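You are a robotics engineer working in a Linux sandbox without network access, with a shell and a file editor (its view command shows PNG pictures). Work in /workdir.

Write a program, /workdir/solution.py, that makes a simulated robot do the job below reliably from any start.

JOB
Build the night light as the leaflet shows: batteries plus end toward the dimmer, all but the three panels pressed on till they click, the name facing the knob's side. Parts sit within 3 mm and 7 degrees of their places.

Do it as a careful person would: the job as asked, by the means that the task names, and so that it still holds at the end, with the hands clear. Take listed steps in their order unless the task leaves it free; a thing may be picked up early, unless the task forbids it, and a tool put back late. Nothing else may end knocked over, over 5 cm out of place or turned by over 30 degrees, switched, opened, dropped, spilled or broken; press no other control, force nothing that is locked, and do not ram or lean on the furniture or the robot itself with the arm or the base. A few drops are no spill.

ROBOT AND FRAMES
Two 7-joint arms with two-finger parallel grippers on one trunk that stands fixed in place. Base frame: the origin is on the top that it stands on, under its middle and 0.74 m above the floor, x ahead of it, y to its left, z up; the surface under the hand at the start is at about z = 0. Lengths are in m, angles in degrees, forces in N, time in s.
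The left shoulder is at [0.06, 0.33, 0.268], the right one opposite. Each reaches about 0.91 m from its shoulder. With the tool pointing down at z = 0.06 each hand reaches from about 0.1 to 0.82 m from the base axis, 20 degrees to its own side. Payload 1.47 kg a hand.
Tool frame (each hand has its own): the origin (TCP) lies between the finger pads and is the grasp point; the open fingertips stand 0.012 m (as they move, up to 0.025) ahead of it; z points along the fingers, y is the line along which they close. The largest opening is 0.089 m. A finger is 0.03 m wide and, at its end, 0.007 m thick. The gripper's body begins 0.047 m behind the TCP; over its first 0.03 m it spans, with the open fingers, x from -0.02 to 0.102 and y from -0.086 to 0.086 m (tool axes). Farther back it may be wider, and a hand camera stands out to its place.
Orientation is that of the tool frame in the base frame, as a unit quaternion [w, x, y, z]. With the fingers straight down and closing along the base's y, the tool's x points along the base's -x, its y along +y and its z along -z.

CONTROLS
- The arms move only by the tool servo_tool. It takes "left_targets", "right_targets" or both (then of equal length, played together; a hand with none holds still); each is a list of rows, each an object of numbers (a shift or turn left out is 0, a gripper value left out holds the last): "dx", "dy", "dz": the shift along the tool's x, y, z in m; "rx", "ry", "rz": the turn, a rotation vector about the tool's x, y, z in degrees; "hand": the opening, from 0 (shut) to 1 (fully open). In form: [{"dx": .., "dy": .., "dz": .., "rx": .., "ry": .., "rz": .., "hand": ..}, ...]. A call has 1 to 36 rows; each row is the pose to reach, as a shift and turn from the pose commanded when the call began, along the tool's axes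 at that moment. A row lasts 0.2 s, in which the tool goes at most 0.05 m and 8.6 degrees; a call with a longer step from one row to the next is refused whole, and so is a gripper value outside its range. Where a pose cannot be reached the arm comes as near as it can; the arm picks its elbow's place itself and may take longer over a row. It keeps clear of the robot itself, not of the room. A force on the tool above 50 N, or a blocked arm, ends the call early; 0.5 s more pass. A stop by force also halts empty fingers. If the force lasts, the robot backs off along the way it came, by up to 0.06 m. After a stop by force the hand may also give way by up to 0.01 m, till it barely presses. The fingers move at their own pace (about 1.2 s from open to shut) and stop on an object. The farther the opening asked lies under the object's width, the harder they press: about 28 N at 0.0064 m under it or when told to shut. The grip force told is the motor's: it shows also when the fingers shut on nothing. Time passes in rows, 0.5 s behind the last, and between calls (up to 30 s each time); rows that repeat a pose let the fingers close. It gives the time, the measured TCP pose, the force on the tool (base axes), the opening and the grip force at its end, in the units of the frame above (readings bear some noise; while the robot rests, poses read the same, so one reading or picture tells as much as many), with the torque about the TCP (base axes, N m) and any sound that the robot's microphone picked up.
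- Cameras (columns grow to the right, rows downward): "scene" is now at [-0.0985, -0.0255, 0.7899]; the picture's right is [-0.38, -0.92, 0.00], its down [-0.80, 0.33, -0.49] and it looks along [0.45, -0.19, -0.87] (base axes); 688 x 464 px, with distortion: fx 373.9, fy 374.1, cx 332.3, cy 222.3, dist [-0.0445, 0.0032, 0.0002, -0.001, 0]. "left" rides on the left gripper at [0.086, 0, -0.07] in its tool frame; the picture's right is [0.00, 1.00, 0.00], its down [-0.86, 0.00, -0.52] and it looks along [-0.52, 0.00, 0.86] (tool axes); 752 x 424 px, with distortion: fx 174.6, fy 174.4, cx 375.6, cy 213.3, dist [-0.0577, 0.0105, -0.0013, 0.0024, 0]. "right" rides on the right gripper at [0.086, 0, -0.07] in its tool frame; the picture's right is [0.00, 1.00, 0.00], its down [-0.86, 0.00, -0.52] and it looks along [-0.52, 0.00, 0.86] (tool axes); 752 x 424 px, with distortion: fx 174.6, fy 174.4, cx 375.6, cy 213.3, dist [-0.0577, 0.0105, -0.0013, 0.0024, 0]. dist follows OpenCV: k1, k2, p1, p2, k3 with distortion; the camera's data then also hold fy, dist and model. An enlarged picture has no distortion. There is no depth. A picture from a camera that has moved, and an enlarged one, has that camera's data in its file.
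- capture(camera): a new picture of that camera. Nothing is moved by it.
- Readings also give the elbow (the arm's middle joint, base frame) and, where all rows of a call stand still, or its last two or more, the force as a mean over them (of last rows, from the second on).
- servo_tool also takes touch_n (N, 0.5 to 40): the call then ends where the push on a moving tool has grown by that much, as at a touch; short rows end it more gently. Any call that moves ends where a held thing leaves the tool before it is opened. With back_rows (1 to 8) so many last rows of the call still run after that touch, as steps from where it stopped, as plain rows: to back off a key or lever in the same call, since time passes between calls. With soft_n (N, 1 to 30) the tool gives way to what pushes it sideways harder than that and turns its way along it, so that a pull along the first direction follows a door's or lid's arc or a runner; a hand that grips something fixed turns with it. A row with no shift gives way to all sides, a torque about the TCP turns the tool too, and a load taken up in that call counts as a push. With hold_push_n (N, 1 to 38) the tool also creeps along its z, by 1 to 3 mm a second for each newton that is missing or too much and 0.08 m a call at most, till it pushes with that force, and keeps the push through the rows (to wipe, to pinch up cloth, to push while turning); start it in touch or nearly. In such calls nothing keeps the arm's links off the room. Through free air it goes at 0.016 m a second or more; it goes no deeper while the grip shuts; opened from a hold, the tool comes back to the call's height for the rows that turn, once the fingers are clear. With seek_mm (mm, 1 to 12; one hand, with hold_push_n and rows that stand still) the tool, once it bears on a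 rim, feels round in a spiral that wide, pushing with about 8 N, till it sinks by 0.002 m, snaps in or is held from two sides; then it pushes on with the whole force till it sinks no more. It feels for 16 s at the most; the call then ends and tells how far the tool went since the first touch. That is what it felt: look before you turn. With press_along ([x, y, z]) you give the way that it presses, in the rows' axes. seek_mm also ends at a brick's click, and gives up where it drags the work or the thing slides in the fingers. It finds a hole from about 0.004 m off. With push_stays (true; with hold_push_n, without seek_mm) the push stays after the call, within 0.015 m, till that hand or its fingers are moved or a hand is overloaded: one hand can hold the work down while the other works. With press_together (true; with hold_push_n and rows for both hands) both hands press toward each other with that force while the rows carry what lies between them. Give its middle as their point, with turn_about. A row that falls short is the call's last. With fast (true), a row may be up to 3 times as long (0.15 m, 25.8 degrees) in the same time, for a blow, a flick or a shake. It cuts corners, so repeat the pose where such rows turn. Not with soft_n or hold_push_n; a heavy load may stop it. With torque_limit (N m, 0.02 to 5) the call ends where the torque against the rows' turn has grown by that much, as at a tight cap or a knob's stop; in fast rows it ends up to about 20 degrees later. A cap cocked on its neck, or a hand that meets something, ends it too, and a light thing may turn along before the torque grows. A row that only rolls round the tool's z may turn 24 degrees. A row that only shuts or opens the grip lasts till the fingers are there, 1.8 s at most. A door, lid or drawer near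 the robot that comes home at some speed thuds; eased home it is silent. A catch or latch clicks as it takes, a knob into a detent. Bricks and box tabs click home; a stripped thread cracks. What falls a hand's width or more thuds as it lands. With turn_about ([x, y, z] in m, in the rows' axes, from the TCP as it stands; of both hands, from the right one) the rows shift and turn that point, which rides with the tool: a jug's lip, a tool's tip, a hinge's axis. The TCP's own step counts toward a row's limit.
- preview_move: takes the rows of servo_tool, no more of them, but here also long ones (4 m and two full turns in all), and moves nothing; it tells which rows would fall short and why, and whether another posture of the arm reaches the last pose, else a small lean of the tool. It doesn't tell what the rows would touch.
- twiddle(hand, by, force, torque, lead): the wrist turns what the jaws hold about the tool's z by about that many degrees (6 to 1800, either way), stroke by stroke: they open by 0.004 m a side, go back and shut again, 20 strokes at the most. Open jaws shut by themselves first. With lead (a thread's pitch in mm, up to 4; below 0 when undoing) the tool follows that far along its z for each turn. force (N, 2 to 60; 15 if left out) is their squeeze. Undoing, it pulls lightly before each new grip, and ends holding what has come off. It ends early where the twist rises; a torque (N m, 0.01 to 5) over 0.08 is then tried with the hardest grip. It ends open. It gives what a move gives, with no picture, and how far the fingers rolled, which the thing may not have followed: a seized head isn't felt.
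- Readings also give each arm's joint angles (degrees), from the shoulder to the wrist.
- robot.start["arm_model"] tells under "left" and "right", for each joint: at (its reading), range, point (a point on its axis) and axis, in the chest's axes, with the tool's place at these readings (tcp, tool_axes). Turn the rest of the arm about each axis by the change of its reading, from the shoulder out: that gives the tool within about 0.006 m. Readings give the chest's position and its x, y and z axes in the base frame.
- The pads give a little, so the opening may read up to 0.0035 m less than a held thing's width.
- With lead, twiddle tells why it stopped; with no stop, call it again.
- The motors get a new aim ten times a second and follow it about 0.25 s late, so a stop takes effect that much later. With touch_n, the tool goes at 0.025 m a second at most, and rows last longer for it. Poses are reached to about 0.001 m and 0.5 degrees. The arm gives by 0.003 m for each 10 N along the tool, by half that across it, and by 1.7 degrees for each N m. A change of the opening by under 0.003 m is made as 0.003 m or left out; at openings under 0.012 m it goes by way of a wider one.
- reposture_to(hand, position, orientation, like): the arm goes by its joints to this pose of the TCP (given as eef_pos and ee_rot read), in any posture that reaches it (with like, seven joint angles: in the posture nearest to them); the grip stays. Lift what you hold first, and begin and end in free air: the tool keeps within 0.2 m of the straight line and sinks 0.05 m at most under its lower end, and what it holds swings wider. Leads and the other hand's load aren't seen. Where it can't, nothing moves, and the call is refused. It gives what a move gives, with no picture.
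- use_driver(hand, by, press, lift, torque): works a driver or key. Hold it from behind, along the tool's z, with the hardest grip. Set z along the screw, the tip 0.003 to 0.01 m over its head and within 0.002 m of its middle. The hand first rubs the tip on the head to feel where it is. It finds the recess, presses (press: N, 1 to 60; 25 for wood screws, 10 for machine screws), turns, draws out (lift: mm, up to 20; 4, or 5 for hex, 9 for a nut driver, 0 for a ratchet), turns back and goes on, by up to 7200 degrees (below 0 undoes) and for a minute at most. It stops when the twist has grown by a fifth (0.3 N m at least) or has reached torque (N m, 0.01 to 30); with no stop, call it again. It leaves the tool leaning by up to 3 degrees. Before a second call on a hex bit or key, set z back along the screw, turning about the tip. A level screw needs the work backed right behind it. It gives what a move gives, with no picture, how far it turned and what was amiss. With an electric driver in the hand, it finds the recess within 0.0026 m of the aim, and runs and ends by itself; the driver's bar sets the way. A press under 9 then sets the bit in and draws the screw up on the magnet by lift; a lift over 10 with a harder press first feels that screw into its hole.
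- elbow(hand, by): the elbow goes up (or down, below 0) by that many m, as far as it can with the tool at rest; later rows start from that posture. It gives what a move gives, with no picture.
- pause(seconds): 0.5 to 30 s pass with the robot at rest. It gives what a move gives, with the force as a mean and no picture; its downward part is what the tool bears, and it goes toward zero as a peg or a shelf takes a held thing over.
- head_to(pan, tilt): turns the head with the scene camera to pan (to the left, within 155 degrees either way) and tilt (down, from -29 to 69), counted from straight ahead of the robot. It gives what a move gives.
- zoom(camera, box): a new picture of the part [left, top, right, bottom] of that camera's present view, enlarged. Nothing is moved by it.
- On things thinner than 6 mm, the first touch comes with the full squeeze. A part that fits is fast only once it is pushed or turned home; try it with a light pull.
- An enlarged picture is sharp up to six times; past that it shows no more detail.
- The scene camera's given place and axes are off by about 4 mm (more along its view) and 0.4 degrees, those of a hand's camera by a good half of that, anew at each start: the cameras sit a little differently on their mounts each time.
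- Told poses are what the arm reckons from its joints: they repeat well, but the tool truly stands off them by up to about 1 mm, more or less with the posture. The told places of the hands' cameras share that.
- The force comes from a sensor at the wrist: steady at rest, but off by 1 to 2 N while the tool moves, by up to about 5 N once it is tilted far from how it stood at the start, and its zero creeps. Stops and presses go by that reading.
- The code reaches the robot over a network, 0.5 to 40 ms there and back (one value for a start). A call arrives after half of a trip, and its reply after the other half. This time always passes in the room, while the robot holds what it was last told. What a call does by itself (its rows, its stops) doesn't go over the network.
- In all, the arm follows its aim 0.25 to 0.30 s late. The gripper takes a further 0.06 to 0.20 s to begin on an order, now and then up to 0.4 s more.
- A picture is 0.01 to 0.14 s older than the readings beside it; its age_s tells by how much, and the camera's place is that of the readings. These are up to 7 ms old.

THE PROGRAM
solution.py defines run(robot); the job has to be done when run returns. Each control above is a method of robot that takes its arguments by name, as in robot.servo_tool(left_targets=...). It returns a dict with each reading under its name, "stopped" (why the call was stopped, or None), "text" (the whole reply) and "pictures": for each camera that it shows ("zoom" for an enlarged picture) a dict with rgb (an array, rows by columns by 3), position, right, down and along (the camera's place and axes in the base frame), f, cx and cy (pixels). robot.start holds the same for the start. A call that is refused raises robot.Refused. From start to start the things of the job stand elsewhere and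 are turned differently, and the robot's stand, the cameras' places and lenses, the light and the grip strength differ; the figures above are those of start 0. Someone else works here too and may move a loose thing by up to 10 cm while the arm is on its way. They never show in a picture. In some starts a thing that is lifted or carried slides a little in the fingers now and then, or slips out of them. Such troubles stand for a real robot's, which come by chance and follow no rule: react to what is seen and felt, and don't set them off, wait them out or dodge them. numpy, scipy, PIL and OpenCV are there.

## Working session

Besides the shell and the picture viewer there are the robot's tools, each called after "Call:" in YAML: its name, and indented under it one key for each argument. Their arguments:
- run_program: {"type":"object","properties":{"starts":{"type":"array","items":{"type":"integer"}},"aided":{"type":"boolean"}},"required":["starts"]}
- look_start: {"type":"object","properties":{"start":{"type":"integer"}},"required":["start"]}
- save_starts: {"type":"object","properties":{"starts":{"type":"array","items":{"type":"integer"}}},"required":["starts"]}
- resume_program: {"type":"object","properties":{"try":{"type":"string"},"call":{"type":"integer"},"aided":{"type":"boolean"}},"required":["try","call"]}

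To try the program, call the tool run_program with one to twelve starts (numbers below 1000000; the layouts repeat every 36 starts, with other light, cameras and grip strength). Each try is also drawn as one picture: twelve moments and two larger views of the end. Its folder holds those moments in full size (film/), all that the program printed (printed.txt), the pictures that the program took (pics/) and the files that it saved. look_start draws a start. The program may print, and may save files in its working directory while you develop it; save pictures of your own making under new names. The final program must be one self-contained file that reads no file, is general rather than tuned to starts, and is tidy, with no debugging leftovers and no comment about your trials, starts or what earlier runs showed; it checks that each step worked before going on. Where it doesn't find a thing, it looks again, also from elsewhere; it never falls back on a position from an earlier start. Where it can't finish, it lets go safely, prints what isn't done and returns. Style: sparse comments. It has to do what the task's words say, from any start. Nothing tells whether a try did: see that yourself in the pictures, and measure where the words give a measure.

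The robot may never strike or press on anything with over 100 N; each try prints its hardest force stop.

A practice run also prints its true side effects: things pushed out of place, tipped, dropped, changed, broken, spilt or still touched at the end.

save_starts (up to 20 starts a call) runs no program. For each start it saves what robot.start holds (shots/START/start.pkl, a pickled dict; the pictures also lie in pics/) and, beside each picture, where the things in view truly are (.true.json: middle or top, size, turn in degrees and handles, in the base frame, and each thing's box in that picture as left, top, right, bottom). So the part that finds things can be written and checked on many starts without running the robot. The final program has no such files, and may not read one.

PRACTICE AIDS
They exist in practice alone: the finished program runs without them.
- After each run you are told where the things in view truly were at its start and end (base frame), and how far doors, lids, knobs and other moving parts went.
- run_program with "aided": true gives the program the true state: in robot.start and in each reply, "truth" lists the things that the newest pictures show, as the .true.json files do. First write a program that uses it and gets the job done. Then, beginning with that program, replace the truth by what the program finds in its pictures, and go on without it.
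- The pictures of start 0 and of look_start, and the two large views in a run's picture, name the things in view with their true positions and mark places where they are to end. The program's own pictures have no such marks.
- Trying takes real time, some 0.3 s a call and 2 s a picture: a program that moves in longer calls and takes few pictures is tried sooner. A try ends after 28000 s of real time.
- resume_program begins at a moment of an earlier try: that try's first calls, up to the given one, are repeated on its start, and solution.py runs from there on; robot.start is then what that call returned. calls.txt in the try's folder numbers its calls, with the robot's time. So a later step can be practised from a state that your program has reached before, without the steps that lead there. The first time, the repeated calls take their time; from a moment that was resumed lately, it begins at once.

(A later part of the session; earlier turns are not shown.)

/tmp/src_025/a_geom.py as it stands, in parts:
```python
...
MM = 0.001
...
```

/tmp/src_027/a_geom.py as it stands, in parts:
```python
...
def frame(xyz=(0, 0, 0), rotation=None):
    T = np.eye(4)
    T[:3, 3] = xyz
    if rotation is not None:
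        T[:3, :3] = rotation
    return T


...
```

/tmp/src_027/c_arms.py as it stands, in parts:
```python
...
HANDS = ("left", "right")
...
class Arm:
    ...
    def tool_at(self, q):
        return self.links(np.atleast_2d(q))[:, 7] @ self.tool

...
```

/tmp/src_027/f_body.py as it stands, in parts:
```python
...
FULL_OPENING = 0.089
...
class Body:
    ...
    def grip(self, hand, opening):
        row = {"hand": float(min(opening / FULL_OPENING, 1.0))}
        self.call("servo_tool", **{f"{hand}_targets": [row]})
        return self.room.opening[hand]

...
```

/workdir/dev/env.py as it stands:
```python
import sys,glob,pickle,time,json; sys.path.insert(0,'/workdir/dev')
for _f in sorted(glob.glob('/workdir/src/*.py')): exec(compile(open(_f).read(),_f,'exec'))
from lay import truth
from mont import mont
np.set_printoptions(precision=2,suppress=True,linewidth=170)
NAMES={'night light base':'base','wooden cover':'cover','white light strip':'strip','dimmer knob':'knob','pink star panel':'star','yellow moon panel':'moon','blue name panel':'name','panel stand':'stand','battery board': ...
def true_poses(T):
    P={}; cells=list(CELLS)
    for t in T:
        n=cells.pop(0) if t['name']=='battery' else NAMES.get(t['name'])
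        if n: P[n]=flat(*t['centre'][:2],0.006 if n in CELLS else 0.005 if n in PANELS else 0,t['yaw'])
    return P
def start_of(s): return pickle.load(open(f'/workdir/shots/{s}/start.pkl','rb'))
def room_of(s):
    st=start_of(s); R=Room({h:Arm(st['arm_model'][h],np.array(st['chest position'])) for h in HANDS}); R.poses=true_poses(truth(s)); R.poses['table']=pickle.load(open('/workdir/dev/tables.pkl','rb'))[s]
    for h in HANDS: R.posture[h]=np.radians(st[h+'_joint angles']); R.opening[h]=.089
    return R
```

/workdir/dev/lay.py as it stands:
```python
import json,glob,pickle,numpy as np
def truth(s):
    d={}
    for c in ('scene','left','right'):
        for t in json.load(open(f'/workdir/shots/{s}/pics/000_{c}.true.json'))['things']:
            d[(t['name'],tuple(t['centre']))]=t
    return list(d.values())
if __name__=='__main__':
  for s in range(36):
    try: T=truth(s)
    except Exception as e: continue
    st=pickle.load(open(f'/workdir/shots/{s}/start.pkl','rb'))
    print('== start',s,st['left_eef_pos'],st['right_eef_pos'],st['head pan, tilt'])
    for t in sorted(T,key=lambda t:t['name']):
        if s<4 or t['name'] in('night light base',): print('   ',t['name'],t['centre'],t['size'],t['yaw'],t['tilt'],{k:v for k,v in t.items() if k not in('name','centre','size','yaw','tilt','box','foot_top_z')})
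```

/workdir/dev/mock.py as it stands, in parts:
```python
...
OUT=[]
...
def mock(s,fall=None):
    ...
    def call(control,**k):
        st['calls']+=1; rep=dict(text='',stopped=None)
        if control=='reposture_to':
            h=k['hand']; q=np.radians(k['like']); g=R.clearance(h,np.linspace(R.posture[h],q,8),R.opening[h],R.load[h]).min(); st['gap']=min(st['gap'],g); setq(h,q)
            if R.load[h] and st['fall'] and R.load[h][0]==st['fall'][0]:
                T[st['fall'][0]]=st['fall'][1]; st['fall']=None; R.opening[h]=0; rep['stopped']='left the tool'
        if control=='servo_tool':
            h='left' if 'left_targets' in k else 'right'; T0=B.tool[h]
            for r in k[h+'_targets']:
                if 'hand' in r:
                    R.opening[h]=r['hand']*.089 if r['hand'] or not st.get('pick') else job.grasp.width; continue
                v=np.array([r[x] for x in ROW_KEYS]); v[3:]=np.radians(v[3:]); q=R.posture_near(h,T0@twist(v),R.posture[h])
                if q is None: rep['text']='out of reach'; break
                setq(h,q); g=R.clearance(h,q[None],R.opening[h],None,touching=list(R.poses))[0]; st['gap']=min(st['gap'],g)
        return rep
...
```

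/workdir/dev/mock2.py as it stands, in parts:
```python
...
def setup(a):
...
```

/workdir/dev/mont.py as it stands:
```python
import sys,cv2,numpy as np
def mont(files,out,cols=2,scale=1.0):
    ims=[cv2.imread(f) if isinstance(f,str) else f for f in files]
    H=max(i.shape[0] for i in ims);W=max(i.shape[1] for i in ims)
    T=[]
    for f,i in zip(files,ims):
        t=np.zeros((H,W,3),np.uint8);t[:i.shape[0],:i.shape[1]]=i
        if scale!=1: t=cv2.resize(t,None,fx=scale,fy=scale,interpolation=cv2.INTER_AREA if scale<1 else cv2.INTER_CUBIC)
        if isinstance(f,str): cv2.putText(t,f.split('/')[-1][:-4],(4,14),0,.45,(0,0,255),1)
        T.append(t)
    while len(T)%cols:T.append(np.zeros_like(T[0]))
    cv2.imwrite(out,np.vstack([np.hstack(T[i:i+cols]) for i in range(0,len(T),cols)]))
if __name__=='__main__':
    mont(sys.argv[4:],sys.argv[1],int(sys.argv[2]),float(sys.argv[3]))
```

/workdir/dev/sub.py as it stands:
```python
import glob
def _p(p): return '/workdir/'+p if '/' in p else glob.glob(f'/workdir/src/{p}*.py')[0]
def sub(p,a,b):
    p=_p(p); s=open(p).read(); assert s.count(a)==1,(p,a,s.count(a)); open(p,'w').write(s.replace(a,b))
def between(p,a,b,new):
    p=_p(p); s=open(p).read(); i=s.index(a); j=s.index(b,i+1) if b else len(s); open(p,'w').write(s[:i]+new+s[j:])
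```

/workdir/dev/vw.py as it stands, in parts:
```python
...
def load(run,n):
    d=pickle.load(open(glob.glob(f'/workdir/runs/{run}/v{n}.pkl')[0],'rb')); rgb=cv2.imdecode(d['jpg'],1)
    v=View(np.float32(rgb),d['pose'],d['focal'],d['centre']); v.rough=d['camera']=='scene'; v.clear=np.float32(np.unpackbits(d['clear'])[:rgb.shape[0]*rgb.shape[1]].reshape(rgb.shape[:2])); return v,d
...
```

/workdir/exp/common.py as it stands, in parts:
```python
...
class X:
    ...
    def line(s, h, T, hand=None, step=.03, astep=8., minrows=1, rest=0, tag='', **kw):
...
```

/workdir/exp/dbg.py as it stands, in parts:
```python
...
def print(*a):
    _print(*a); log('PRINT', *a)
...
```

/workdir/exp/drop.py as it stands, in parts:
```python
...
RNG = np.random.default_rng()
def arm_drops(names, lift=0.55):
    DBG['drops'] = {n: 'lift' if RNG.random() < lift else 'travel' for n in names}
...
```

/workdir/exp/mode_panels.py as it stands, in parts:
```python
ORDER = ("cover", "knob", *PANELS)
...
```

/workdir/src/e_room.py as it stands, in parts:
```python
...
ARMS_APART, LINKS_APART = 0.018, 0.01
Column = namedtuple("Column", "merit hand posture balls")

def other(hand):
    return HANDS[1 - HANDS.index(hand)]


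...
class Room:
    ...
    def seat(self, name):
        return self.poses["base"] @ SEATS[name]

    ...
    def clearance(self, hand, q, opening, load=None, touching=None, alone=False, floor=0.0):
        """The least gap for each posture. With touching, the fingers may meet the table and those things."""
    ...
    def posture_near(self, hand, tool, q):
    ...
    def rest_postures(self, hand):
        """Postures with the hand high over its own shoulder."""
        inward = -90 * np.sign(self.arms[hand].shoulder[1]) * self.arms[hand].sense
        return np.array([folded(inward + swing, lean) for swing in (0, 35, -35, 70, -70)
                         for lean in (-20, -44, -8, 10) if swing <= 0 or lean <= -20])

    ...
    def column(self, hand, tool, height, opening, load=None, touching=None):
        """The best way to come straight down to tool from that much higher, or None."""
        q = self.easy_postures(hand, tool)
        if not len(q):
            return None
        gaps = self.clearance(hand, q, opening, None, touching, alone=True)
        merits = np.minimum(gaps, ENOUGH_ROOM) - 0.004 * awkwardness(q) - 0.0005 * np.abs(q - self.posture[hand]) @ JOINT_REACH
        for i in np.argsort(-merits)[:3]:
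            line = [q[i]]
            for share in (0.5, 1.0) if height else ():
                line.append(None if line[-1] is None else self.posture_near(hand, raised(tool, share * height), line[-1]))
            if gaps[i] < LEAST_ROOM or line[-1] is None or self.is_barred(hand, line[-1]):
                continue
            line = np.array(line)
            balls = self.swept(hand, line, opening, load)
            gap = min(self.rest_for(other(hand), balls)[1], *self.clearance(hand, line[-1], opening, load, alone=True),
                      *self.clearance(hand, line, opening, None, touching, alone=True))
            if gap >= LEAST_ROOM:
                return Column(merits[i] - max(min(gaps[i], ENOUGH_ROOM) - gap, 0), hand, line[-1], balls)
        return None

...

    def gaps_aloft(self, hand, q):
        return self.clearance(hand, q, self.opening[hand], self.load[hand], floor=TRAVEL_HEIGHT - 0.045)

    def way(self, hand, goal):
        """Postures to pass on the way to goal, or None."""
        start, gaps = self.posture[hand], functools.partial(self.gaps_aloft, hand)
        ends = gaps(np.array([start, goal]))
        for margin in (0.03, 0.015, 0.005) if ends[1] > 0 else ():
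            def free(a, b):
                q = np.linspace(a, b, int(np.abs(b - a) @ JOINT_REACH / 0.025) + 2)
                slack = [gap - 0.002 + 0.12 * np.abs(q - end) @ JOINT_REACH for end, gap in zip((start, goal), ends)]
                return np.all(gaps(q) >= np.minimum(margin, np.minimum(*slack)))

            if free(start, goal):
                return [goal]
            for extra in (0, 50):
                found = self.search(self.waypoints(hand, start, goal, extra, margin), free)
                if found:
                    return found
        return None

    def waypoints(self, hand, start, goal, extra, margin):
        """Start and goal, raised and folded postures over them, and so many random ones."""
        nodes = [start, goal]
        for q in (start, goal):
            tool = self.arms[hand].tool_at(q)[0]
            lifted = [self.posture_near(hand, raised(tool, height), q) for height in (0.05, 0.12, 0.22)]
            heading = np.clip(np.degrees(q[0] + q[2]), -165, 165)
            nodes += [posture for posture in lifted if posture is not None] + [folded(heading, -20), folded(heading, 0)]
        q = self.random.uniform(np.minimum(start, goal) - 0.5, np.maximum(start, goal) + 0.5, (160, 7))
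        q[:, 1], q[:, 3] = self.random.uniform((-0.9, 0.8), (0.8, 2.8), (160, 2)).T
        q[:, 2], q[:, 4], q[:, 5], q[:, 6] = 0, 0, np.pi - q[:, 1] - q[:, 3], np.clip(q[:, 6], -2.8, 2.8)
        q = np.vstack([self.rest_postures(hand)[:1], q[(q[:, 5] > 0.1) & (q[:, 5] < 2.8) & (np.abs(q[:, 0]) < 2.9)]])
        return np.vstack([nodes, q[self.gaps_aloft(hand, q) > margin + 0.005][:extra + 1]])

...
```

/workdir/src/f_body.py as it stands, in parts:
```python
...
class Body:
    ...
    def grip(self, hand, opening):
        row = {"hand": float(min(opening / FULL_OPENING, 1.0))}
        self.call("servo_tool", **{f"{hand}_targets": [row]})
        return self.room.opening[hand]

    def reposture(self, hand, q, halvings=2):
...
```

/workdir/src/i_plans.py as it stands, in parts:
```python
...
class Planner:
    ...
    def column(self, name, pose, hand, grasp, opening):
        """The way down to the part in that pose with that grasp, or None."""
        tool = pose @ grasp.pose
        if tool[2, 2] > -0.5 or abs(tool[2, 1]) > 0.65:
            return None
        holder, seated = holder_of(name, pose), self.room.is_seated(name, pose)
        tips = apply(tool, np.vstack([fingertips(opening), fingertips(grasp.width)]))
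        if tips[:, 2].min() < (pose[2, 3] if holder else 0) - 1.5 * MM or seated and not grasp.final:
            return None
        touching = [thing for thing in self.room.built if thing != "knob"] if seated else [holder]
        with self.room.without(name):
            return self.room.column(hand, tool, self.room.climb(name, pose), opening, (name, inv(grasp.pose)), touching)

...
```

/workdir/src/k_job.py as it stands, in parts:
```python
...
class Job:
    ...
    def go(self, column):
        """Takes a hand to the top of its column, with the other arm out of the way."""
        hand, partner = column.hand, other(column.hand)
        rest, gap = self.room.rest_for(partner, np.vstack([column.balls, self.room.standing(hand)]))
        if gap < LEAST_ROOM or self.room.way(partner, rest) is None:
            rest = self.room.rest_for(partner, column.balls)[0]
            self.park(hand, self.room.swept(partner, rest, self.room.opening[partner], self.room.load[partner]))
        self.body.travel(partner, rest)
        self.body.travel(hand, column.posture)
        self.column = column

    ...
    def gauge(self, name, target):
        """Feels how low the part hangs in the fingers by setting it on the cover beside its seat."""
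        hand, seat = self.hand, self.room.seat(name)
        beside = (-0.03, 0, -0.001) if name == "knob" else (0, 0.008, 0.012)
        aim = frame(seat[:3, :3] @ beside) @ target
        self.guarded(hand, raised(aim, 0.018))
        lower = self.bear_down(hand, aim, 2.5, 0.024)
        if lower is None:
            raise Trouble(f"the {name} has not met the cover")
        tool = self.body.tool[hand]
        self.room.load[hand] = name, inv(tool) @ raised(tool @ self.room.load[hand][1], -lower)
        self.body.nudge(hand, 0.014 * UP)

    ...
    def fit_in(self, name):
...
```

```bash
cd /workdir/dev; export OMP_NUM_THREADS=1; time timeout 570 python3 mock2.py strip,cover,knob,cell 0 36
```

```text
 0 strip 2 True at [ 0.36 -0.06] free 36 st:l-9/t90 down1 st:l1/t30 gap 14 3s
 1 cover 2 True at [ 0.09 -0.54] free 183 co:r-13/t90 down1 co:l9/t30 aside0,0 gap 15 4s
 2 knob 2 True at [ 0.34 -0.08] free 87 kn:r-11/t55 down1 kn:l-8/t45 gap 12 7s
 3 first battery 0 True at [ 0.16 -0.04] free 7 fi:l19 gap 25 0s
 4 strip 0 True at [ 0.45 -0.1 ] free 4 st:l19 gap 25 0s
 5 cover 2 True at [ 0.26 -0.02] free 8 co:r-8/t90 down1 co:l9/t30 gap 10 6s
 6 knob 0 True at [ 0.27 -0.15] free 10 kn:l14 gap 11 3s
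 7 first battery 0 True at [ 0.24 -0.1 ] free 10 fi:l9 gap 28 1s
 8 strip 1 True at [ 0.3  -0.05] free 14 st:l2/t30 gap 6 2s
 9 cover 1 True at [ 0.23 -0.15] free 10 co:r10/t30 gap 8 3s
10 knob 0 False at [0.29 0.02] free 37 kn:r9/t30 <Trouble: the left arm has no free way.> <Trouble: the left arm has no free way.> <Trouble: the left arm has no free way.> gap 13 14s
11 first battery 0 None at [ 0.26 -0.14] free 1 fi:SHOVE0 call("servo_tool", **{f"{hand}_targets": [row]})
    ~~~~~~~~~^^^^^^^^^^^^^^^^^^^^^^^^^^^^^^^^^^^^^^^^^^^^
  File "/workdir/dev/mock.py", li gap 52 0s
12 strip 2 True at [0.5 0.2] free 40 st:r-10/t90 down1 st:l-2/t30 gap 5 9s
13 cover 0 True at [ 0.31 -0.39] free 35 co:r16 gap 26 1s
14 knob 1 True at [0.37 0.1 ] free 67 kn:r-10/t55 <Trouble: the right arm has no free way.> gap 11 12s
15 first battery 0 True at [ 0.32 -0.01] free 18 fi:l19 gap 28 0s
16 strip 0 True at [0.29 0.16] free 20 st:r19 gap 23 4s
17 cover 2 True at [ 0.18 -0.3 ] free 5 <Trouble: no hand can take the cover.> <Trouble: no hand can take the cover.> co:r11/t15 gap 18 6s
18 knob 2 True at [0.25 0.14] free 26 kn:r-10/t55 down1 kn:l-1/t30 gap -9 55s
19 first battery 0 True at [0.28 0.13] free 53 fi:r19 gap 28 0s
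20 strip 2 True at [ 0.18 -0.26] free 104 st:r-9/t45 down1 st:l0/t30 gap 22 5s
21 cover 2 True at [ 0.28 -0.3 ] free 18 co:r-10/t90 down1 co:r12/t30 gap 8 3s
22 knob 2 True at [0.28 0.14] free 33 kn:r-11/t55 down1 kn:l1/t30 gap 10 11s
23 first battery 0 True at [0.2  0.02] free 2 fi:l2/t12 gap -28 1s
24 strip 2 True at [ 0.37 -0.17] free 37 st:r-8/t90 down1 st:l-7/t45 down0 st:l19 gap 12 8s
25 cover 1 True at [0.17 0.02] free 21 co:r10/t30 aside85,33 gap 8 3s
26 knob 0 True at [0.24 0.13] free 75 kn:r14 gap 11 6s
27 first battery 0 True at [0.1  0.05] free 57 fi:l3/t12 gap 9 1s
28 strip 1 True at [0.41 0.  ] free 52 st:r1/t30 gap 24 2s
29 cover 2 True at [ 0.14 -0.39] free 120 co:r-26/t90 down1 co:r6/t30 gap 4 6s
30 knob 2 True at [0.14 0.12] free 41 kn:l-13/t55 down1 kn:l-6/t30 gap 4 6s
31 first battery 0 True at [0.35 0.04] free 28 fi:l19 gap 28 0s
32 strip 2 True at [0.35 0.08] free 22 st:r-8/t90 down1 st:l-1/t30 gap 21 9s
33 cover 2 True at [ 0.16 -0.28] free 65 <Trouble: no hand can take the cover.> <Trouble: no hand can take the cover.> co:l16 gap 19 7s
34 knob 2 True at [0.29 0.16] free 65 kn:l-13/t55 down1 kn:l-2/t30 gap 9 5s
35 first battery 0 True at [0.21 0.04] free 26 fi:r19 gap 28 0s
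real	1m43.057s
user	3m13.552s
sys	0m1.186s
```

```bash
cd /workdir/dev; export OMP_NUM_THREADS=1
sed -i "s/if r\['hand'\] or not st.get('pick') else/if r['hand'] or not st.get('pick') or 'shove' in [f.name for f in traceback.extract_stack()] else/" mock.py
cat > t_way.py <<'EOF'
from mock2 import *
def go(s,name,kind):
    job,st,p,gap=setup((s,name,kind)); R=job.room; w0=R.way; n=[0]
    def way(hand,goal):
        r=w0(hand,goal)
        if r is None and n[0]<2:
            n[0]+=1; print(s,name,OUT[-1:],hand,[f.name for f in traceback.extract_stack()][-5:-1],'ends',R.gaps_aloft(hand,np.array([R.posture[hand],goal]))*1e3,R.clearance(hand,np.array([R.posture[hand],goal]),R.opening[hand],R.load[hand],alone=True)*1e3)
            print('   from',np.degrees(R.posture[hand]).round(),job.body.tool[hand][:3,3],'to',np.degrees(goal).round(),R.arms[hand].tool_at(goal)[0][:3,3],'other',np.degrees(R.posture[other(hand)]).round(),job.body.tool[other(hand)][:3,3])
        return r
    R.way=way; c0=job.body.call; last=[0.002]
    def call(control,**k):
        q0={h:R.posture[h].copy() for h in HANDS}; r=c0(control,**k)
        if st['gap']<last[0]:
            last[0]=st['gap']; h=k.get('hand') or ('left' if 'left_targets' in k else 'right')
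            print(s,OUT[-1:],control,h,round(st['gap']*1e3),[f.name for f in traceback.extract_stack()][-6:-1],np.degrees(q0[h]).round(),np.degrees(R.posture[h]).round(),job.body.tool[h][:3,3])
        return r
    job.body.call=call; rec=job.recover; k=[0]
    def recover():
        k[0]+=1
        if k[0]>1: raise StopIteration
        rec()
    job.recover=recover
    try: job.fit_in(name)
    except StopIteration: pass
if __name__=='__main__':
    Pool(2).starmap(go,[(8,'name',0),(9,'star',1),(10,'knob',0),(14,'knob',1),(18,'knob',0)])
EOF
python3 t_way.py
```

```text
8 name ['na:r-7/t45'] right ['pick2', 'pick', 'go', 'travel'] ends [52.36 49.93] [52.36 86.18]
   from [ 90.  -8.   0.  49.   0. 139.   0.] [ 0.06 -0.08  0.63] to [148.  27. -93. 153. -16. -12.  52.] [0.36 0.06 0.15] other [ 55.  10.   0.  40.   0. 130.   0.] [0.28 0.01 0.58]
14 knob ['kn:r-10/t55'] right ['advance', 'press', 'go', 'travel'] ends [44.99 52.17] [95.06 52.17]
   from [ 84.  43. -38.  82.  -9. 106. -41.] [ 0.38 -0.03  0.18] to [ 90.  -8.   0.  49.   0. 139.   0.] [ 0.06 -0.08  0.63] other [ 55.  -8.   0.  49.   0. 139.   0.] [0.21 0.12 0.63]
```

```bash
cd /workdir/dev; export OMP_NUM_THREADS=1; python3 -u t_way.py
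```

```text
9 star ['st:r-19/t55'] right ['pick2', 'pick', 'go', 'travel'] ends [52.38 55.81] [52.38 94.67]
   from [ 90.  -8.   0.  49.   0. 139.   0.] [ 0.06 -0.08  0.63] to [ 171.   34. -117.  151.   -6.   51.  101.] [ 0.33 -0.14  0.16] other [ 55.  -8.   0.  49.   0. 139.   0.] [0.21 0.12 0.63]
8 name ['na:r-7/t45'] right ['pick2', 'pick', 'go', 'travel'] ends [52.36 49.93] [52.36 86.18]
   from [ 90.  -8.   0.  49.   0. 139.   0.] [ 0.06 -0.08  0.63] to [148.  27. -93. 153. -16. -12.  52.] [0.36 0.06 0.15] other [ 55.  10.   0.  40.   0. 130.   0.] [0.28 0.01 0.58]
10 knob ['kn:r9/t30'] left ['advance', 'press', 'go', 'travel'] ends [72.79 -5.84] [72.79 10.33]
   from [ 55.  10.   0.  40.   0. 130.   0.] [0.28 0.01 0.58] to [52. 48. 31. 69.  2. 67.  2.] [ 0.18 -0.33  0.15] other [ 20. -20.   0.  55.   0. 145.   0.] [ 0.21 -0.28  0.64]
10 knob ['<Trouble: the left arm has no free way.>'] left ['advance', 'press', 'go', 'travel'] ends [72.79 -0.76] [72.79 19.91]
   from [ 55.  10.   0.  40.   0. 130.   0.] [0.28 0.01 0.58] to [51. 37. 30. 89.  4. 45. 29.] [ 0.18 -0.32  0.15] other [ 20. -20.   0.  55.   0. 145.   0.] [ 0.21 -0.28  0.64]
14 knob ['kn:r-10/t55'] right ['advance', 'press', 'go', 'travel'] ends [44.99 52.17] [95.06 52.17]
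   from [ 84.  43. -38.  82.  -9. 106. -41.] [ 0.38 -0.03  0.18] to [ 90.  -8.   0.  49.   0. 139.   0.] [ 0.06 -0.08  0.63] other [ 55.  -8.   0.  49.   0. 139.   0.] [0.21 0.12 0.63]
18 ['kn:l-1/t30'] servo_tool left -9 ['place', 'gauge', 'bear_down', 'slide', 'shift'] [64. 40. -4. 81. -1. 88. -8.] [64. 42. -4. 82. -1. 86. -8.] [ 0.32 -0.1   0.08]
```

```bash
cd /workdir/dev; export OMP_NUM_THREADS=1
cat > /tmp/e4.py <<'EOF'
from sub import *
sub('e_', '"merit hand posture balls"', '"merit hand posture opening balls"')
sub('e_', "hand, line[-1], balls)", "hand, line[-1], opening, balls)")
sub('e_', "    def gaps_aloft(", '''    def gap_at(self, hand, tool):
        """The least gap, but for the load, with the tool at a pose nearby."""
        q = self.posture_near(hand, tool, self.posture[hand])
        return -1.0 if q is None else self.clearance(hand, q[None], self.opening[hand], touching=self.built)[0]

    def gaps_aloft(''')
sub('e_', """        q = np.vstack([self.rest_postures(hand)[:1], q[(q[:, 5] > 0.1) & (q[:, 5] < 2.8) & (np.abs(q[:, 0]) < 2.9)]])
""", """        q[::2] = start + self.random.uniform(0, 1, (80, 1)) * (goal - start) + self.random.normal(0, 0.35, (80, 7))
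        low, high = self.arms[hand].range.T
        q = np.vstack([self.rest_postures(hand)[:1], q[np.all((q > low + 0.1) & (q < high - 0.1), 1)]])
""")
sub('e_', "for extra in (0, 50):", "for extra in (0, 40, 70):")
sub('f_', """        row = {"hand": float(min(opening / FULL_OPENING, 1.0))}
        self.call("servo_tool", **{f"{hand}_targets": [row]})
        return self.room.opening[hand]
""", """        if abs(opening - self.room.opening[hand]) > 1.5 * MM:
            self.call("servo_tool", **{f"{hand}_targets": [{"hand": float(min(opening / FULL_OPENING, 1.0))}]})
""")
sub('k_', """        hand, partner = column.hand, other(column.hand)
""", """        hand, partner = column.hand, other(column.hand)
        if not self.room.load[hand]:
            self.body.grip(hand, min(column.opening, self.room.opening[hand]))
""")
sub('k_', """        beside = (-0.03, 0, -0.001) if name == "knob" else (0, 0.008, 0.012)
        aim = frame(seat[:3, :3] @ beside) @ target
""", """        spots = [(-30, 0, -1), (0, 24, -1), (19, 0, -1)] if name == "knob" else [(0, 8, 12), (0, -8, 12)]
        aim = max((frame(seat[:3, :3] @ spot * MM) @ target for spot in spots), key=lambda aim: min(self.room.gap_at(hand, aim), 0.008))
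""")
EOF
PYTHONPATH=. python3 /tmp/e4.py; python3 -c "
from env import *
print(np.degrees(room_of(0).arms['left'].range).T)"; python3 -u t_way.py; time timeout 500 python3 mock2.py knob,cell,moon,star,name,strip,cover 0 36 | cut -c1-170
```

```text
[[-175. -116. -175.   -3. -175.  -95. -175.]
 [ 175.  118.  175.  181.  175.  178.  175.]]
 0 knob 2 True at [ 0.41 -0.13] free 52 kn:r-19/t55 down1 kn:r-1/t30 gap 10 6s
 1 first battery 0 True at [ 0.23 -0.05] free 4 fi:l6 gap 27 1s
 2 moon 0 True at [ 0.31 -0.32] free 16 mo:l-21/t90 down0 mo:r-4/t45 gap 9 2s
 3 star 0 True at [ 0.41 -0.24] free 11 st:l-6/t90 down0 st:r-16/t55 gap 13 4s
 4 name 0 True at [ 0.32 -0.31] free 36 na:l-9/t55 down0 na:r-3/t45 gap 21 3s
 5 strip 2 True at [0.32 0.14] free 2 st:r-10/t90 down1 st:l-0/t30 gap 15 5s
 6 cover 0 True at [ 0.24 -0.33] free 15 co:r9/t15 gap 15 1s
 7 knob 0 True at [ 0.34 -0.06] free 61 kn:l14 gap 11 3s
 8 first battery 0 True at [ 0.18 -0.01] free 33 fi:r19 gap 28 1s
 9 moon 0 True at [ 0.26 -0.14] free 5 mo:l-2/t45 aside0,0 gap 21 1s
10 star 0 True at [ 0.29 -0.32] free 22 st:r-3/t45 gap 26 1s
11 name 0 True at [ 0.3  -0.43] free 10 na:r-14/t35 na:r19 gap 10 3s
12 strip 2 True at [0.5 0.2] free 40 st:r-10/t90 down1 st:l-2/t30 gap 5 5s
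13 cover 0 True at [ 0.31 -0.39] free 35 co:r16 gap 26 1s
14 knob 1 True at [0.39 0.04] free 39 kn:r-3/t30 gap 2 4s
15 first battery 0 True at [ 0.44 -0.05] free 0 fi:l19 gap 28 0s
16 moon 0 True at [ 0.23 -0.2 ] free 46 mo:l-7/t70 down0 mo:l-8/t55 gap 9 6s
17 star 0 True at [ 0.48 -0.21] free 15 st:r-13/t45 gap 12 1s
18 name 0 True at [ 0.23 -0.16] free 2 na:l-2/t45 gap 21 1s
19 strip 2 True at [0.26 0.19] free 2 st:r-9/t90 down1 st:l0/t30 gap 23 3s
20 cover 2 True at [ 0.16 -0.47] free 175 co:r-21/t90 down1 co:r10/t30 gap 1 4s
21 knob 2 True at [0.17 0.06] free 121 kn:r-12/t55 down1 kn:r-7/t45 gap 12 21s
22 first battery 0 True at [ 0.25 -0.02] free 9 fi:l11 gap 21 1s
23 moon 0 True at [ 0.42 -0.23] free 9 mo:r-21/t45 down0 mo:r-3/t45 gap -28 3s
24 star 0 True at [ 0.4  -0.21] free 46 st:l-6/t35 gap 11 3s
25 name 0 True at [ 0.29 -0.02] free 2 na:r-4/t45 gap 12 2s
26 strip 1 True at [0.3  0.32] free 36 st:l1/t30 gap 29 1s
27 cover 1 True at [ 0.24 -0.3 ] free 109 co:l10/t30 gap 8 2s
28 knob 0 True at [ 0.26 -0.07] free 46 kn:l14 gap 11 5s
29 first battery 0 True at [ 0.44 -0.09] free 47 fi:l19 gap 28 0s
30 moon 0 True at [ 0.35 -0.13] free 10 mo:r-4/t45 gap 19 0s
31 star 0 True at [ 0.33 -0.26] free 1 st:r-16/t55 gap 15 1s
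32 name 0 True at [0.46 0.08] free 24 na:l-6/t70 down0 na:r-4/t45 gap 18 10s
33 strip 2 True at [0.27 0.05] free 6 st:r-10/t90 down1 st:l0/t30 gap 19 11s
34 cover 2 True at [ 0.23 -0.19] free 55 co:r-7/t45 down1 co:l10/t30 aside60,0 gap 8 5s
35 knob 1 True at [ 0.19 -0.13] free 64 kn:l-10/t55 gap 10 2s
real	1m3.805s
user	1m55.962s
sys	0m1.007s
```

```bash
cd /workdir/dev; export OMP_NUM_THREADS=1
python3 - <<'EOF'
from sub import *
sub('i_', "if tool[2, 2] > -0.5 or", "if tool[2, 2] > -0.55 or")
EOF
cd ..; cat exp/mode_panels.py; cat dev/brief.py dev/show.py; cat > exp/mode_all.py <<'EOF'
arm_drops([n for n in ORDER if RNG.random() < 0.6], 0.6)
EOF
python3 dev/build.py exp/dbg.py exp/drop.py exp/mode_all.py; python3 -m pyflakes solution.py 2>&1 | head; cp -r src /tmp/src_028
```

```text
ORDER = ("cover", "knob", *PANELS)
arm_drops(["knob", *PANELS])
def build(self):
    self.survey()
    for name in ORDER:
        if not self.fit_in(name) and name == 'cover': return
Job.build = build
import sys,re,glob
for R in sorted(glob.glob(f'/workdir/runs/{sys.argv[1]}*')):
    out=[]; 
    for l in open(R+'/log.txt'):
        m=re.match(r'\[(\d+)/(\d+)\] +(.*)',l)
        if not m: continue
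        c,p,t=m.groups(); t=t.replace(' battery','').replace('the ','')
        if t.startswith('plan'):
            w=t.replace('[',' ').replace(']',' ').split(); out.append(f"|{w[1]}:{w[2][0]}{float(w[3]):.0f}"+(f"t{w[-1]}" if w[-1]!='0' else ''))
        elif t.startswith('rests'): out.append(t.split()[2])
        elif t.startswith('DROP'): out.append(f"\n  DROP@{p} z{t.replace('[',' ').replace(']',' ').split()[4]}")
        elif t.startswith('PRINT'): out.append(f"<{p}:"+re.sub(r'Trouble: |stopped( in row \d+)? \(\w+ hand\): |; commanded.*|\.$','',t[6:])[:48]+'>') if 'Trouble: left tool' not in t else 0
        elif t.startswith('HEARD') and 'snap' not in t and 'click' not in t: out.append(t[6:])
        elif t.startswith(('posture','REFUSED')): out.append(t[:8])
        elif t.startswith(('shove','drag')): out.append(t[:40])
    print('==',R.split('/')[-1],' '.join(out))
import sys,re
run,start,n=sys.argv[1],sys.argv[2],int(sys.argv[3]); skip=sys.argv[4] if len(sys.argv)>4 else r'recognise|aim error|load [a-z ]+\['
L=open(f'/workdir/runs/{run}/log.txt').read().split('\n'); i=next(k for k,l in enumerate(L) if re.search(start,l)); L=[l for l in L[i:] if not re.search(skip,l)]
L=[l for k,l in enumerate(L) if ' down ' not in l or k+2>=len(L) or ' down ' not in L[k+2] or ' down ' not in L[k+1]]
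for l in L[:n]: print(re.sub(r'(\.\d)\d',r'\1',re.sub(r' +',' ',l).replace('[ ','[').replace(' ]',']'))[:170] if '/' in l[:9] and not re.search(r' \d\.\d+[/ ]\d',l) else re.sub(r' +',' ',l).replace('[ ','[')[:170])
python3.13: No module named pyflakes
```

Call:
run_program:
  starts: [12,10,22,4]
  aided: true

```text
start 12: the program ran to its end; ended at 578 s after 458 calls; force stops 0; side effects: none; picture: runs/028_start12/film.png
truly, at the start (base frame, m): night light base middle [0.124, -0.172, 0.026], turned -88.0 degrees; yellow moon panel middle [0.311, -0.351, 0.046], turned -109.0 degrees; blue name panel middle [0.28, -0.441, 0.06], turned -109.0 degrees; pink star panel middle [0.336, -0.281, 0.046], turned -109.0 degrees; battery middle [0.226, 0.019, 0.013], turned -91.0 degrees; battery middle [0.276, 0.018, 0.013], turned -91.0 degrees; white light strip middle [0.431, 0.153, 0.007], turned 72.0 degrees; wooden cover middle [0.303, -0.143, 0.018], turned -169.0 degrees; dimmer knob middle [0.148, 0.145, 0.009], turned 163.0 degrees; leaflet middle [0.591, -0.218, 0.133], turned -90.0 degrees; panel stand middle [0.305, -0.37, 0.009], turned -109.0 degrees; battery board middle [0.25, 0.018, 0.005], turned -91.0 degrees
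truly, at the end (base frame, m): night light base middle [0.124, -0.171, 0.026], turned -88.0 degrees; yellow moon panel middle [0.311, -0.351, 0.046], turned -109.0 degrees; blue name panel middle [0.28, -0.441, 0.06], turned -109.0 degrees; pink star panel middle [0.336, -0.281, 0.046], turned -109.0 degrees; battery middle [0.113, -0.173, 0.024], turned -88.0 degrees; battery middle [0.111, -0.111, 0.024], turned -88.0 degrees; white light strip middle [0.137, -0.171, 0.024], turned 92.0 degrees; wooden cover middle [0.481, -0.032, 0.034], turned -110.0 degrees; dimmer knob middle [0.148, 0.145, 0.009], turned 163.0 degrees
Not done: cover, knob, star, moon, name.

start 10: the program ran to its end; ended at 1297 s after 900 calls; force stops 0; side effects: none; picture: runs/028_start10/film.png
truly, at the start (base frame, m): night light base middle [0.204, -0.263, 0.026], turned -102.0 degrees; yellow moon panel middle [0.346, -0.493, 0.046], turned -95.0 degrees; blue name panel middle [0.338, -0.587, 0.06], turned -95.0 degrees; pink star panel middle [0.353, -0.418, 0.046], turned -95.0 degrees; battery middle [0.252, -0.095, 0.013], turned -72.0 degrees; battery middle [0.3, -0.079, 0.013], turned -72.0 degrees; white light strip middle [0.368, -0.263, 0.007], turned 99.0 degrees; wooden cover middle [0.16, -0.487, 0.018], turned -41.0 degrees; dimmer knob middle [0.276, 0.01, 0.009], turned 57.0 degrees; panel stand middle [0.345, -0.513, 0.009], turned -95.0 degrees; battery board middle [0.275, -0.088, 0.005], turned -72.0 degrees; leaflet middle [0.609, -0.299, 0.133], turned -98.0 degrees
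truly, at the end (base frame, m): night light base middle [0.204, -0.263, 0.026], turned -102.0 degrees; yellow moon panel middle [0.346, -0.493, 0.046], turned -95.0 degrees; blue name panel middle [0.338, -0.587, 0.06], turned -95.0 degrees; pink star panel middle [0.353, -0.418, 0.046], turned -95.0 degrees; battery middle [0.205, -0.202, 0.024], turned -102.0 degrees; battery middle [0.193, -0.263, 0.024], turned -101.0 degrees; white light strip middle [0.217, -0.266, 0.024], turned 78.0 degrees; wooden cover middle [0.204, -0.263, 0.026], turned -102.0 degrees; dimmer knob middle [0.415, -0.188, 0.011], turned -22.0 degrees
solution.py:1635: RuntimeWarning: invalid value encountered in arccos
  log('   recognise', name, len(starts), sorted({f'{o[2].score:.2f}/{o[2].count}/z{o[1][2, 3] * 1e3:.0f}/t{np.degrees(np.arccos(min(1, o[1][2, 2]))):.0f}' for o in options})[::-1][:5], level=2)
Not done: knob, star, moon, name.

start 22: the program ran to its end; ended at 396 s after 277 calls; force stops 0; side effects: nl cell0 on the floor; picture: runs/028_start22/film.png
truly, at the start (base frame, m): night light base middle [0.257, -0.136, 0.026], turned 125.0 degrees; yellow moon panel middle [0.411, -0.255, 0.046], turned -95.0 degrees; blue name panel middle [0.403, -0.349, 0.06], turned -95.0 degrees; pink star panel middle [0.417, -0.18, 0.046], turned -95.0 degrees; battery middle [0.197, 0.038, 0.013], turned -60.0 degrees; battery middle [0.24, 0.063, 0.013], turned -60.0 degrees; white light strip middle [0.36, 0.069, 0.007], turned -68.0 degrees; wooden cover middle [0.213, -0.415, 0.018], turned 39.0 degrees; dimmer knob middle [0.258, 0.266, 0.009], turned -65.0 degrees; panel stand middle [0.409, -0.274, 0.009], turned -95.0 degrees; leaflet middle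 [0.599, -0.142, 0.133], turned -97.0 degrees; battery board middle [0.217, 0.05, 0.005], turned -60.0 degrees
truly, at the end (base frame, m): night light base middle [0.257, -0.136, 0.026], turned 125.0 degrees; yellow moon panel middle [0.411, -0.255, 0.046], turned -95.0 degrees; blue name panel middle [0.403, -0.349, 0.06], turned -95.0 degrees; pink star panel middle [0.417, -0.18, 0.046], turned -95.0 degrees; battery middle [0.123, -0.368, -0.733], turned -32.0 degrees; battery middle [0.24, 0.063, 0.013], turned -60.0 degrees; white light strip middle [0.36, 0.069, 0.007], turned -68.0 degrees; wooden cover middle [0.213, -0.415, 0.018], turned 39.0 degrees; dimmer knob middle [0.258, 0.266, 0.009], turned -65.0 degrees
Not done: first battery, second battery, strip, cover, knob, star, moon, name.

start 4: the program ran to its end; ended at 360 s after 280 calls; force stops 0; side effects: nl cell0 on the floor; picture: runs/028_start4/film.png
truly, at the start (base frame, m): night light base middle [0.333, -0.176, 0.026], turned 153.0 degrees; yellow moon panel middle [0.444, -0.424, 0.046], turned -106.0 degrees; blue name panel middle [0.418, -0.516, 0.06], turned -106.0 degrees; pink star panel middle [0.465, -0.352, 0.046], turned -106.0 degrees; battery middle [0.26, 0.029, 0.013], turned -102.0 degrees; battery middle [0.309, 0.019, 0.013], turned -102.0 degrees; white light strip middle [0.404, 0.104, 0.007], turned -64.0 degrees; wooden cover middle [0.234, -0.38, 0.018], turned -59.0 degrees; dimmer knob middle [0.191, -0.164, 0.009], turned -79.0 degrees; panel stand middle [0.439, -0.443, 0.009], turned -106.0 degrees; battery board middle [0.283, 0.025, 0.005], turned -102.0 degrees; leaflet middle [0.631, -0.309, 0.133], turned -89.0 degrees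; pillar candle middle [0.65, -0.75, 0.055], turned -83.0 degrees
truly, at the end (base frame, m): night light base middle [0.333, -0.176, 0.026], turned 153.0 degrees; yellow moon panel middle [0.444, -0.424, 0.046], turned -106.0 degrees; blue name panel middle [0.418, -0.516, 0.06], turned -106.0 degrees; pink star panel middle [0.465, -0.352, 0.046], turned -106.0 degrees; battery middle [-0.668, 0.32, -0.733], turned 142.0 degrees; battery middle [0.391, -0.193, 0.024], turned 153.0 degrees; white light strip middle [0.404, 0.104, 0.007], turned -64.0 degrees; wooden cover middle [0.234, -0.38, 0.018], turned -59.0 degrees; dimmer knob middle [0.191, -0.164, 0.009], turned -79.0 degrees
Not done: second battery, strip, cover, knob, star, moon, name.
```

```bash
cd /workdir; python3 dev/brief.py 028
```

```text
== 028_start10 |first:l16 
  DROP@12 z0.06 |first:l16 4.5 1.2 |second:l17 
  DROP@25 z0.15 thud |second:l13 7.7 1.2 |strip:l19 
  DROP@40 z0.16 thud |strip:l18 1.3 -0.4 |cover:r14t15 
  DROP@52 z0.07 |cover:r14 thud <58:held thing left tool> |cover:r14 -1.3 |cover:r-6t30 <69:base is not where it seemed to be> <79:base is not where it seemed to be> -0.7 |cover:r11t15 0.6 -0.2 |knob:r9t30 
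  DROP@97 z0.25 thud |knob:r-6t45 <104:knob is not where it seemed to be> |knob:r-6t45 <115:knob is not where it seemed to be> <125:knob is not where it seemed to be> REFUSED  REFUSED  REFUSED  <133:reposture_to was refused: it found no way there;> <135:no hand can take knob> <135:no hand can take knob> <150:knob is not found> |knob:r-6t45 <161:knob is not where it seemed to be> |knob:l-8t45 <172:knob is not where it seemed to be> <172:Not done: knob, star, moon, name>
== 028_start12 |first:l19 
  DROP@11 z0.16 thud |first:l19 5.3 0.2 |second:l15 
  DROP@23 z0.07 |second:l15 5.2 0.0 |strip:l16 <35:strip is not seen well from near> |strip:l16 <37:strip lies differently> |strip:l16 
  DROP@39 z0.11 thud |strip:l16 0.6 0.3 |cover:r3t15 
  DROP@52 z0.58 thud <55:cover is not where it seemed to be> <65:cover is not where it seemed to be> <75:cover is not where it seemed to be> <86:cover is not where it seemed to be> <98:cover is not where it seemed to be> <98:Not done: cover, knob, star, moon, name>
== 028_start22 |first:r19 
  DROP@14 z0.16 thud thud, thud <17:first is not where it seemed to be> <27:first is not where it seemed to be> <37:first is not where it seemed to be> <54:first is not where it seemed to be> <74:first is not where it seemed to be> <74:Not done: first, second, strip, cover, knob, sta>
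== 028_start4 |first:l19 
  DROP@12 z0.17 thud |first:l19 5.3 0.3 |second:l19 
  DROP@24 z0.1 thud, thud <27:second is not where it seemed to be> <37:second is not where it seemed to be> <49:second is not where it seemed to be> <61:second is not where it seemed to be> <73:second is not where it seemed to be> <73:Not done: second, strip, cover, knob, star, moon>
```

```bash
cd /workdir/dev; export OMP_NUM_THREADS=1; python3 show.py 028_start10 'DROP knob' 16 'aim error'; python3 show.py 028_start12 'DROP cover' 14 'aim error'; python3 show.py 028_start12 'plan strip' 14 'aim error'; python3 vw.py 028_start10 3 0.6 104 115 69 && cp ../pics/m.png ../pics/a.png; python3 vw.py 028_start12 3 0.6 53r 63r 64r 35 37 65r; python3 -c "
import cv2,numpy as np
a,b=cv2.imread('/workdir/pics/a.png'),cv2.imread('/workdir/pics/m.png'); cv2.imwrite('/workdir/pics/m.png',np.vstack([a,b]))"
```

```text
[627/97] DROP knob [0.3 -0.0 0.2] 29
[628/97] HEARD thud
[630/97] PRINT Trouble: left the tool.
[647/100] recognise knob 85 ['0.9/23/z18/t97', '0.9/23/z16/t97', '0.6/28/z10/t90', '0.6/26/z8/t86']
[647/100] made knob [410.6 -190. 16.3] 150.7 err [2.8 -4.6 4.2] 172.7 tilt 98
[659/103] recognise knob 116 ['0.9/128/z13/t99', '0.9/127/z13/t99', '0.9/126/z13/t99', '0.9/127/z13/t100', '0.9/126/z13/t99']
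[659/103] made knob [411.3 -194.4 12.5] 150.3 err [0. -1. 0.1] 172.3 tilt 98
[659/103] plan knob right -5.9 [-0. 16.9 28.4] 45
[666/104] PRINT Trouble: the knob is not where it seemed to be.
[680/111] recognise knob 159 ['0.8/35/z9/t80', '0.8/34/z9/t77', '0.7/34/z11/t104', '0.7/15/z16/t0', '0.7/35/z11/t86']
[680/111] stock knob [422.8 -185.4 9.] -34.9 err [4.9 -1.8 -0.6] -12.9 tilt 98
[692/114] recognise knob 115 ['1.0/129/z12/t100', '1.0/128/z12/t100', '0.9/127/z12/t100', '0.8/18/z8/t102', '0.8/23/z9/t102']
[692/114] made knob [411.1 -194.5 12.5] 149.2 err [0. -0.8 -0.] 171.2 tilt 98
[692/114] plan knob right -5.9 [-0. 16.9 28.4] 45
[698/115] PRINT Trouble: the knob is not where it seemed to be.
[711/122] recognise cover 4 ['0.9/467/z8/t0']
[333/52] DROP cover [0.1 -0.1 0.5] 2
[334/52] HEARD thud
[336/52] PRINT Trouble: left the tool.
[349/55] recognise cover 16 []
[349/55] PRINT Trouble: the cover is not where it seemed to be.
[362/62] stock cover [357.7 -329.5 0.] 0.0 err [-123.3 -297.5 -16.] 110.0 tilt 131
[373/65] recognise cover 16 []
[373/65] PRINT Trouble: the cover is not where it seemed to be.
[385/72] recognise base 4 ['0.8/516/z0/t0']
[385/72] stock base [125.8 -168. 0.] -87.7 err [-3. 2.] 0.3 tilt 0
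[385/72] stock cover [329.8 -410. 0.] 0.0 err [-151.2 -378. -16.] 110.0 tilt 131
[396/75] recognise cover 16 []
[396/75] PRINT Trouble: the cover is not where it seemed to be.
[408/82] recognise base 4 ['0.8/517/z0/t0']
[200/33] plan strip left 16.3 [0. 0. 32.7] 0
[208/34] recognise strip 3 ['1.0/132/z0/t0', '0.8/108/z0/t0']
[208/34] spot strip [431. 152.7 0.] 72.0 err [-0.3 -0.1 -0.2] -0.0 tilt 0
[212/35] measure strip 0.5 132 [0.02 0. -0.34 -0. -0.02 0. ]
[212/35] PRINT Trouble: the strip is not seen well from near.
[214/35] plan strip left 15.6 [0. 0. 32.7] 0
[218/36] recognise strip 1 []
[219/37] recognise strip 5 ['1.0/132/z0/t0', '0.8/108/z0/t0', '0.8/108/z0/t0']
[219/37] spot strip [376.8 180.8 0.] 74.2 err [0.7 0.4 -0.2] 0.2 tilt 0
[219/37] PRINT Trouble: the strip lies differently.
[220/37] plan strip left 15.6 [0. 0. 32.7] 0
[224/38] recognise strip 4 ['1.0/132/z0/t0', '0.8/108/z0/t0']
[224/38] spot strip [376.7 180.4 0.] 74.3 err [0.3 0.4 -0.2] 0.3 tilt 0
[228/39] measure strip 1.0 264 [0.02 0.04 -0.43 0. 0. -0.02]
```

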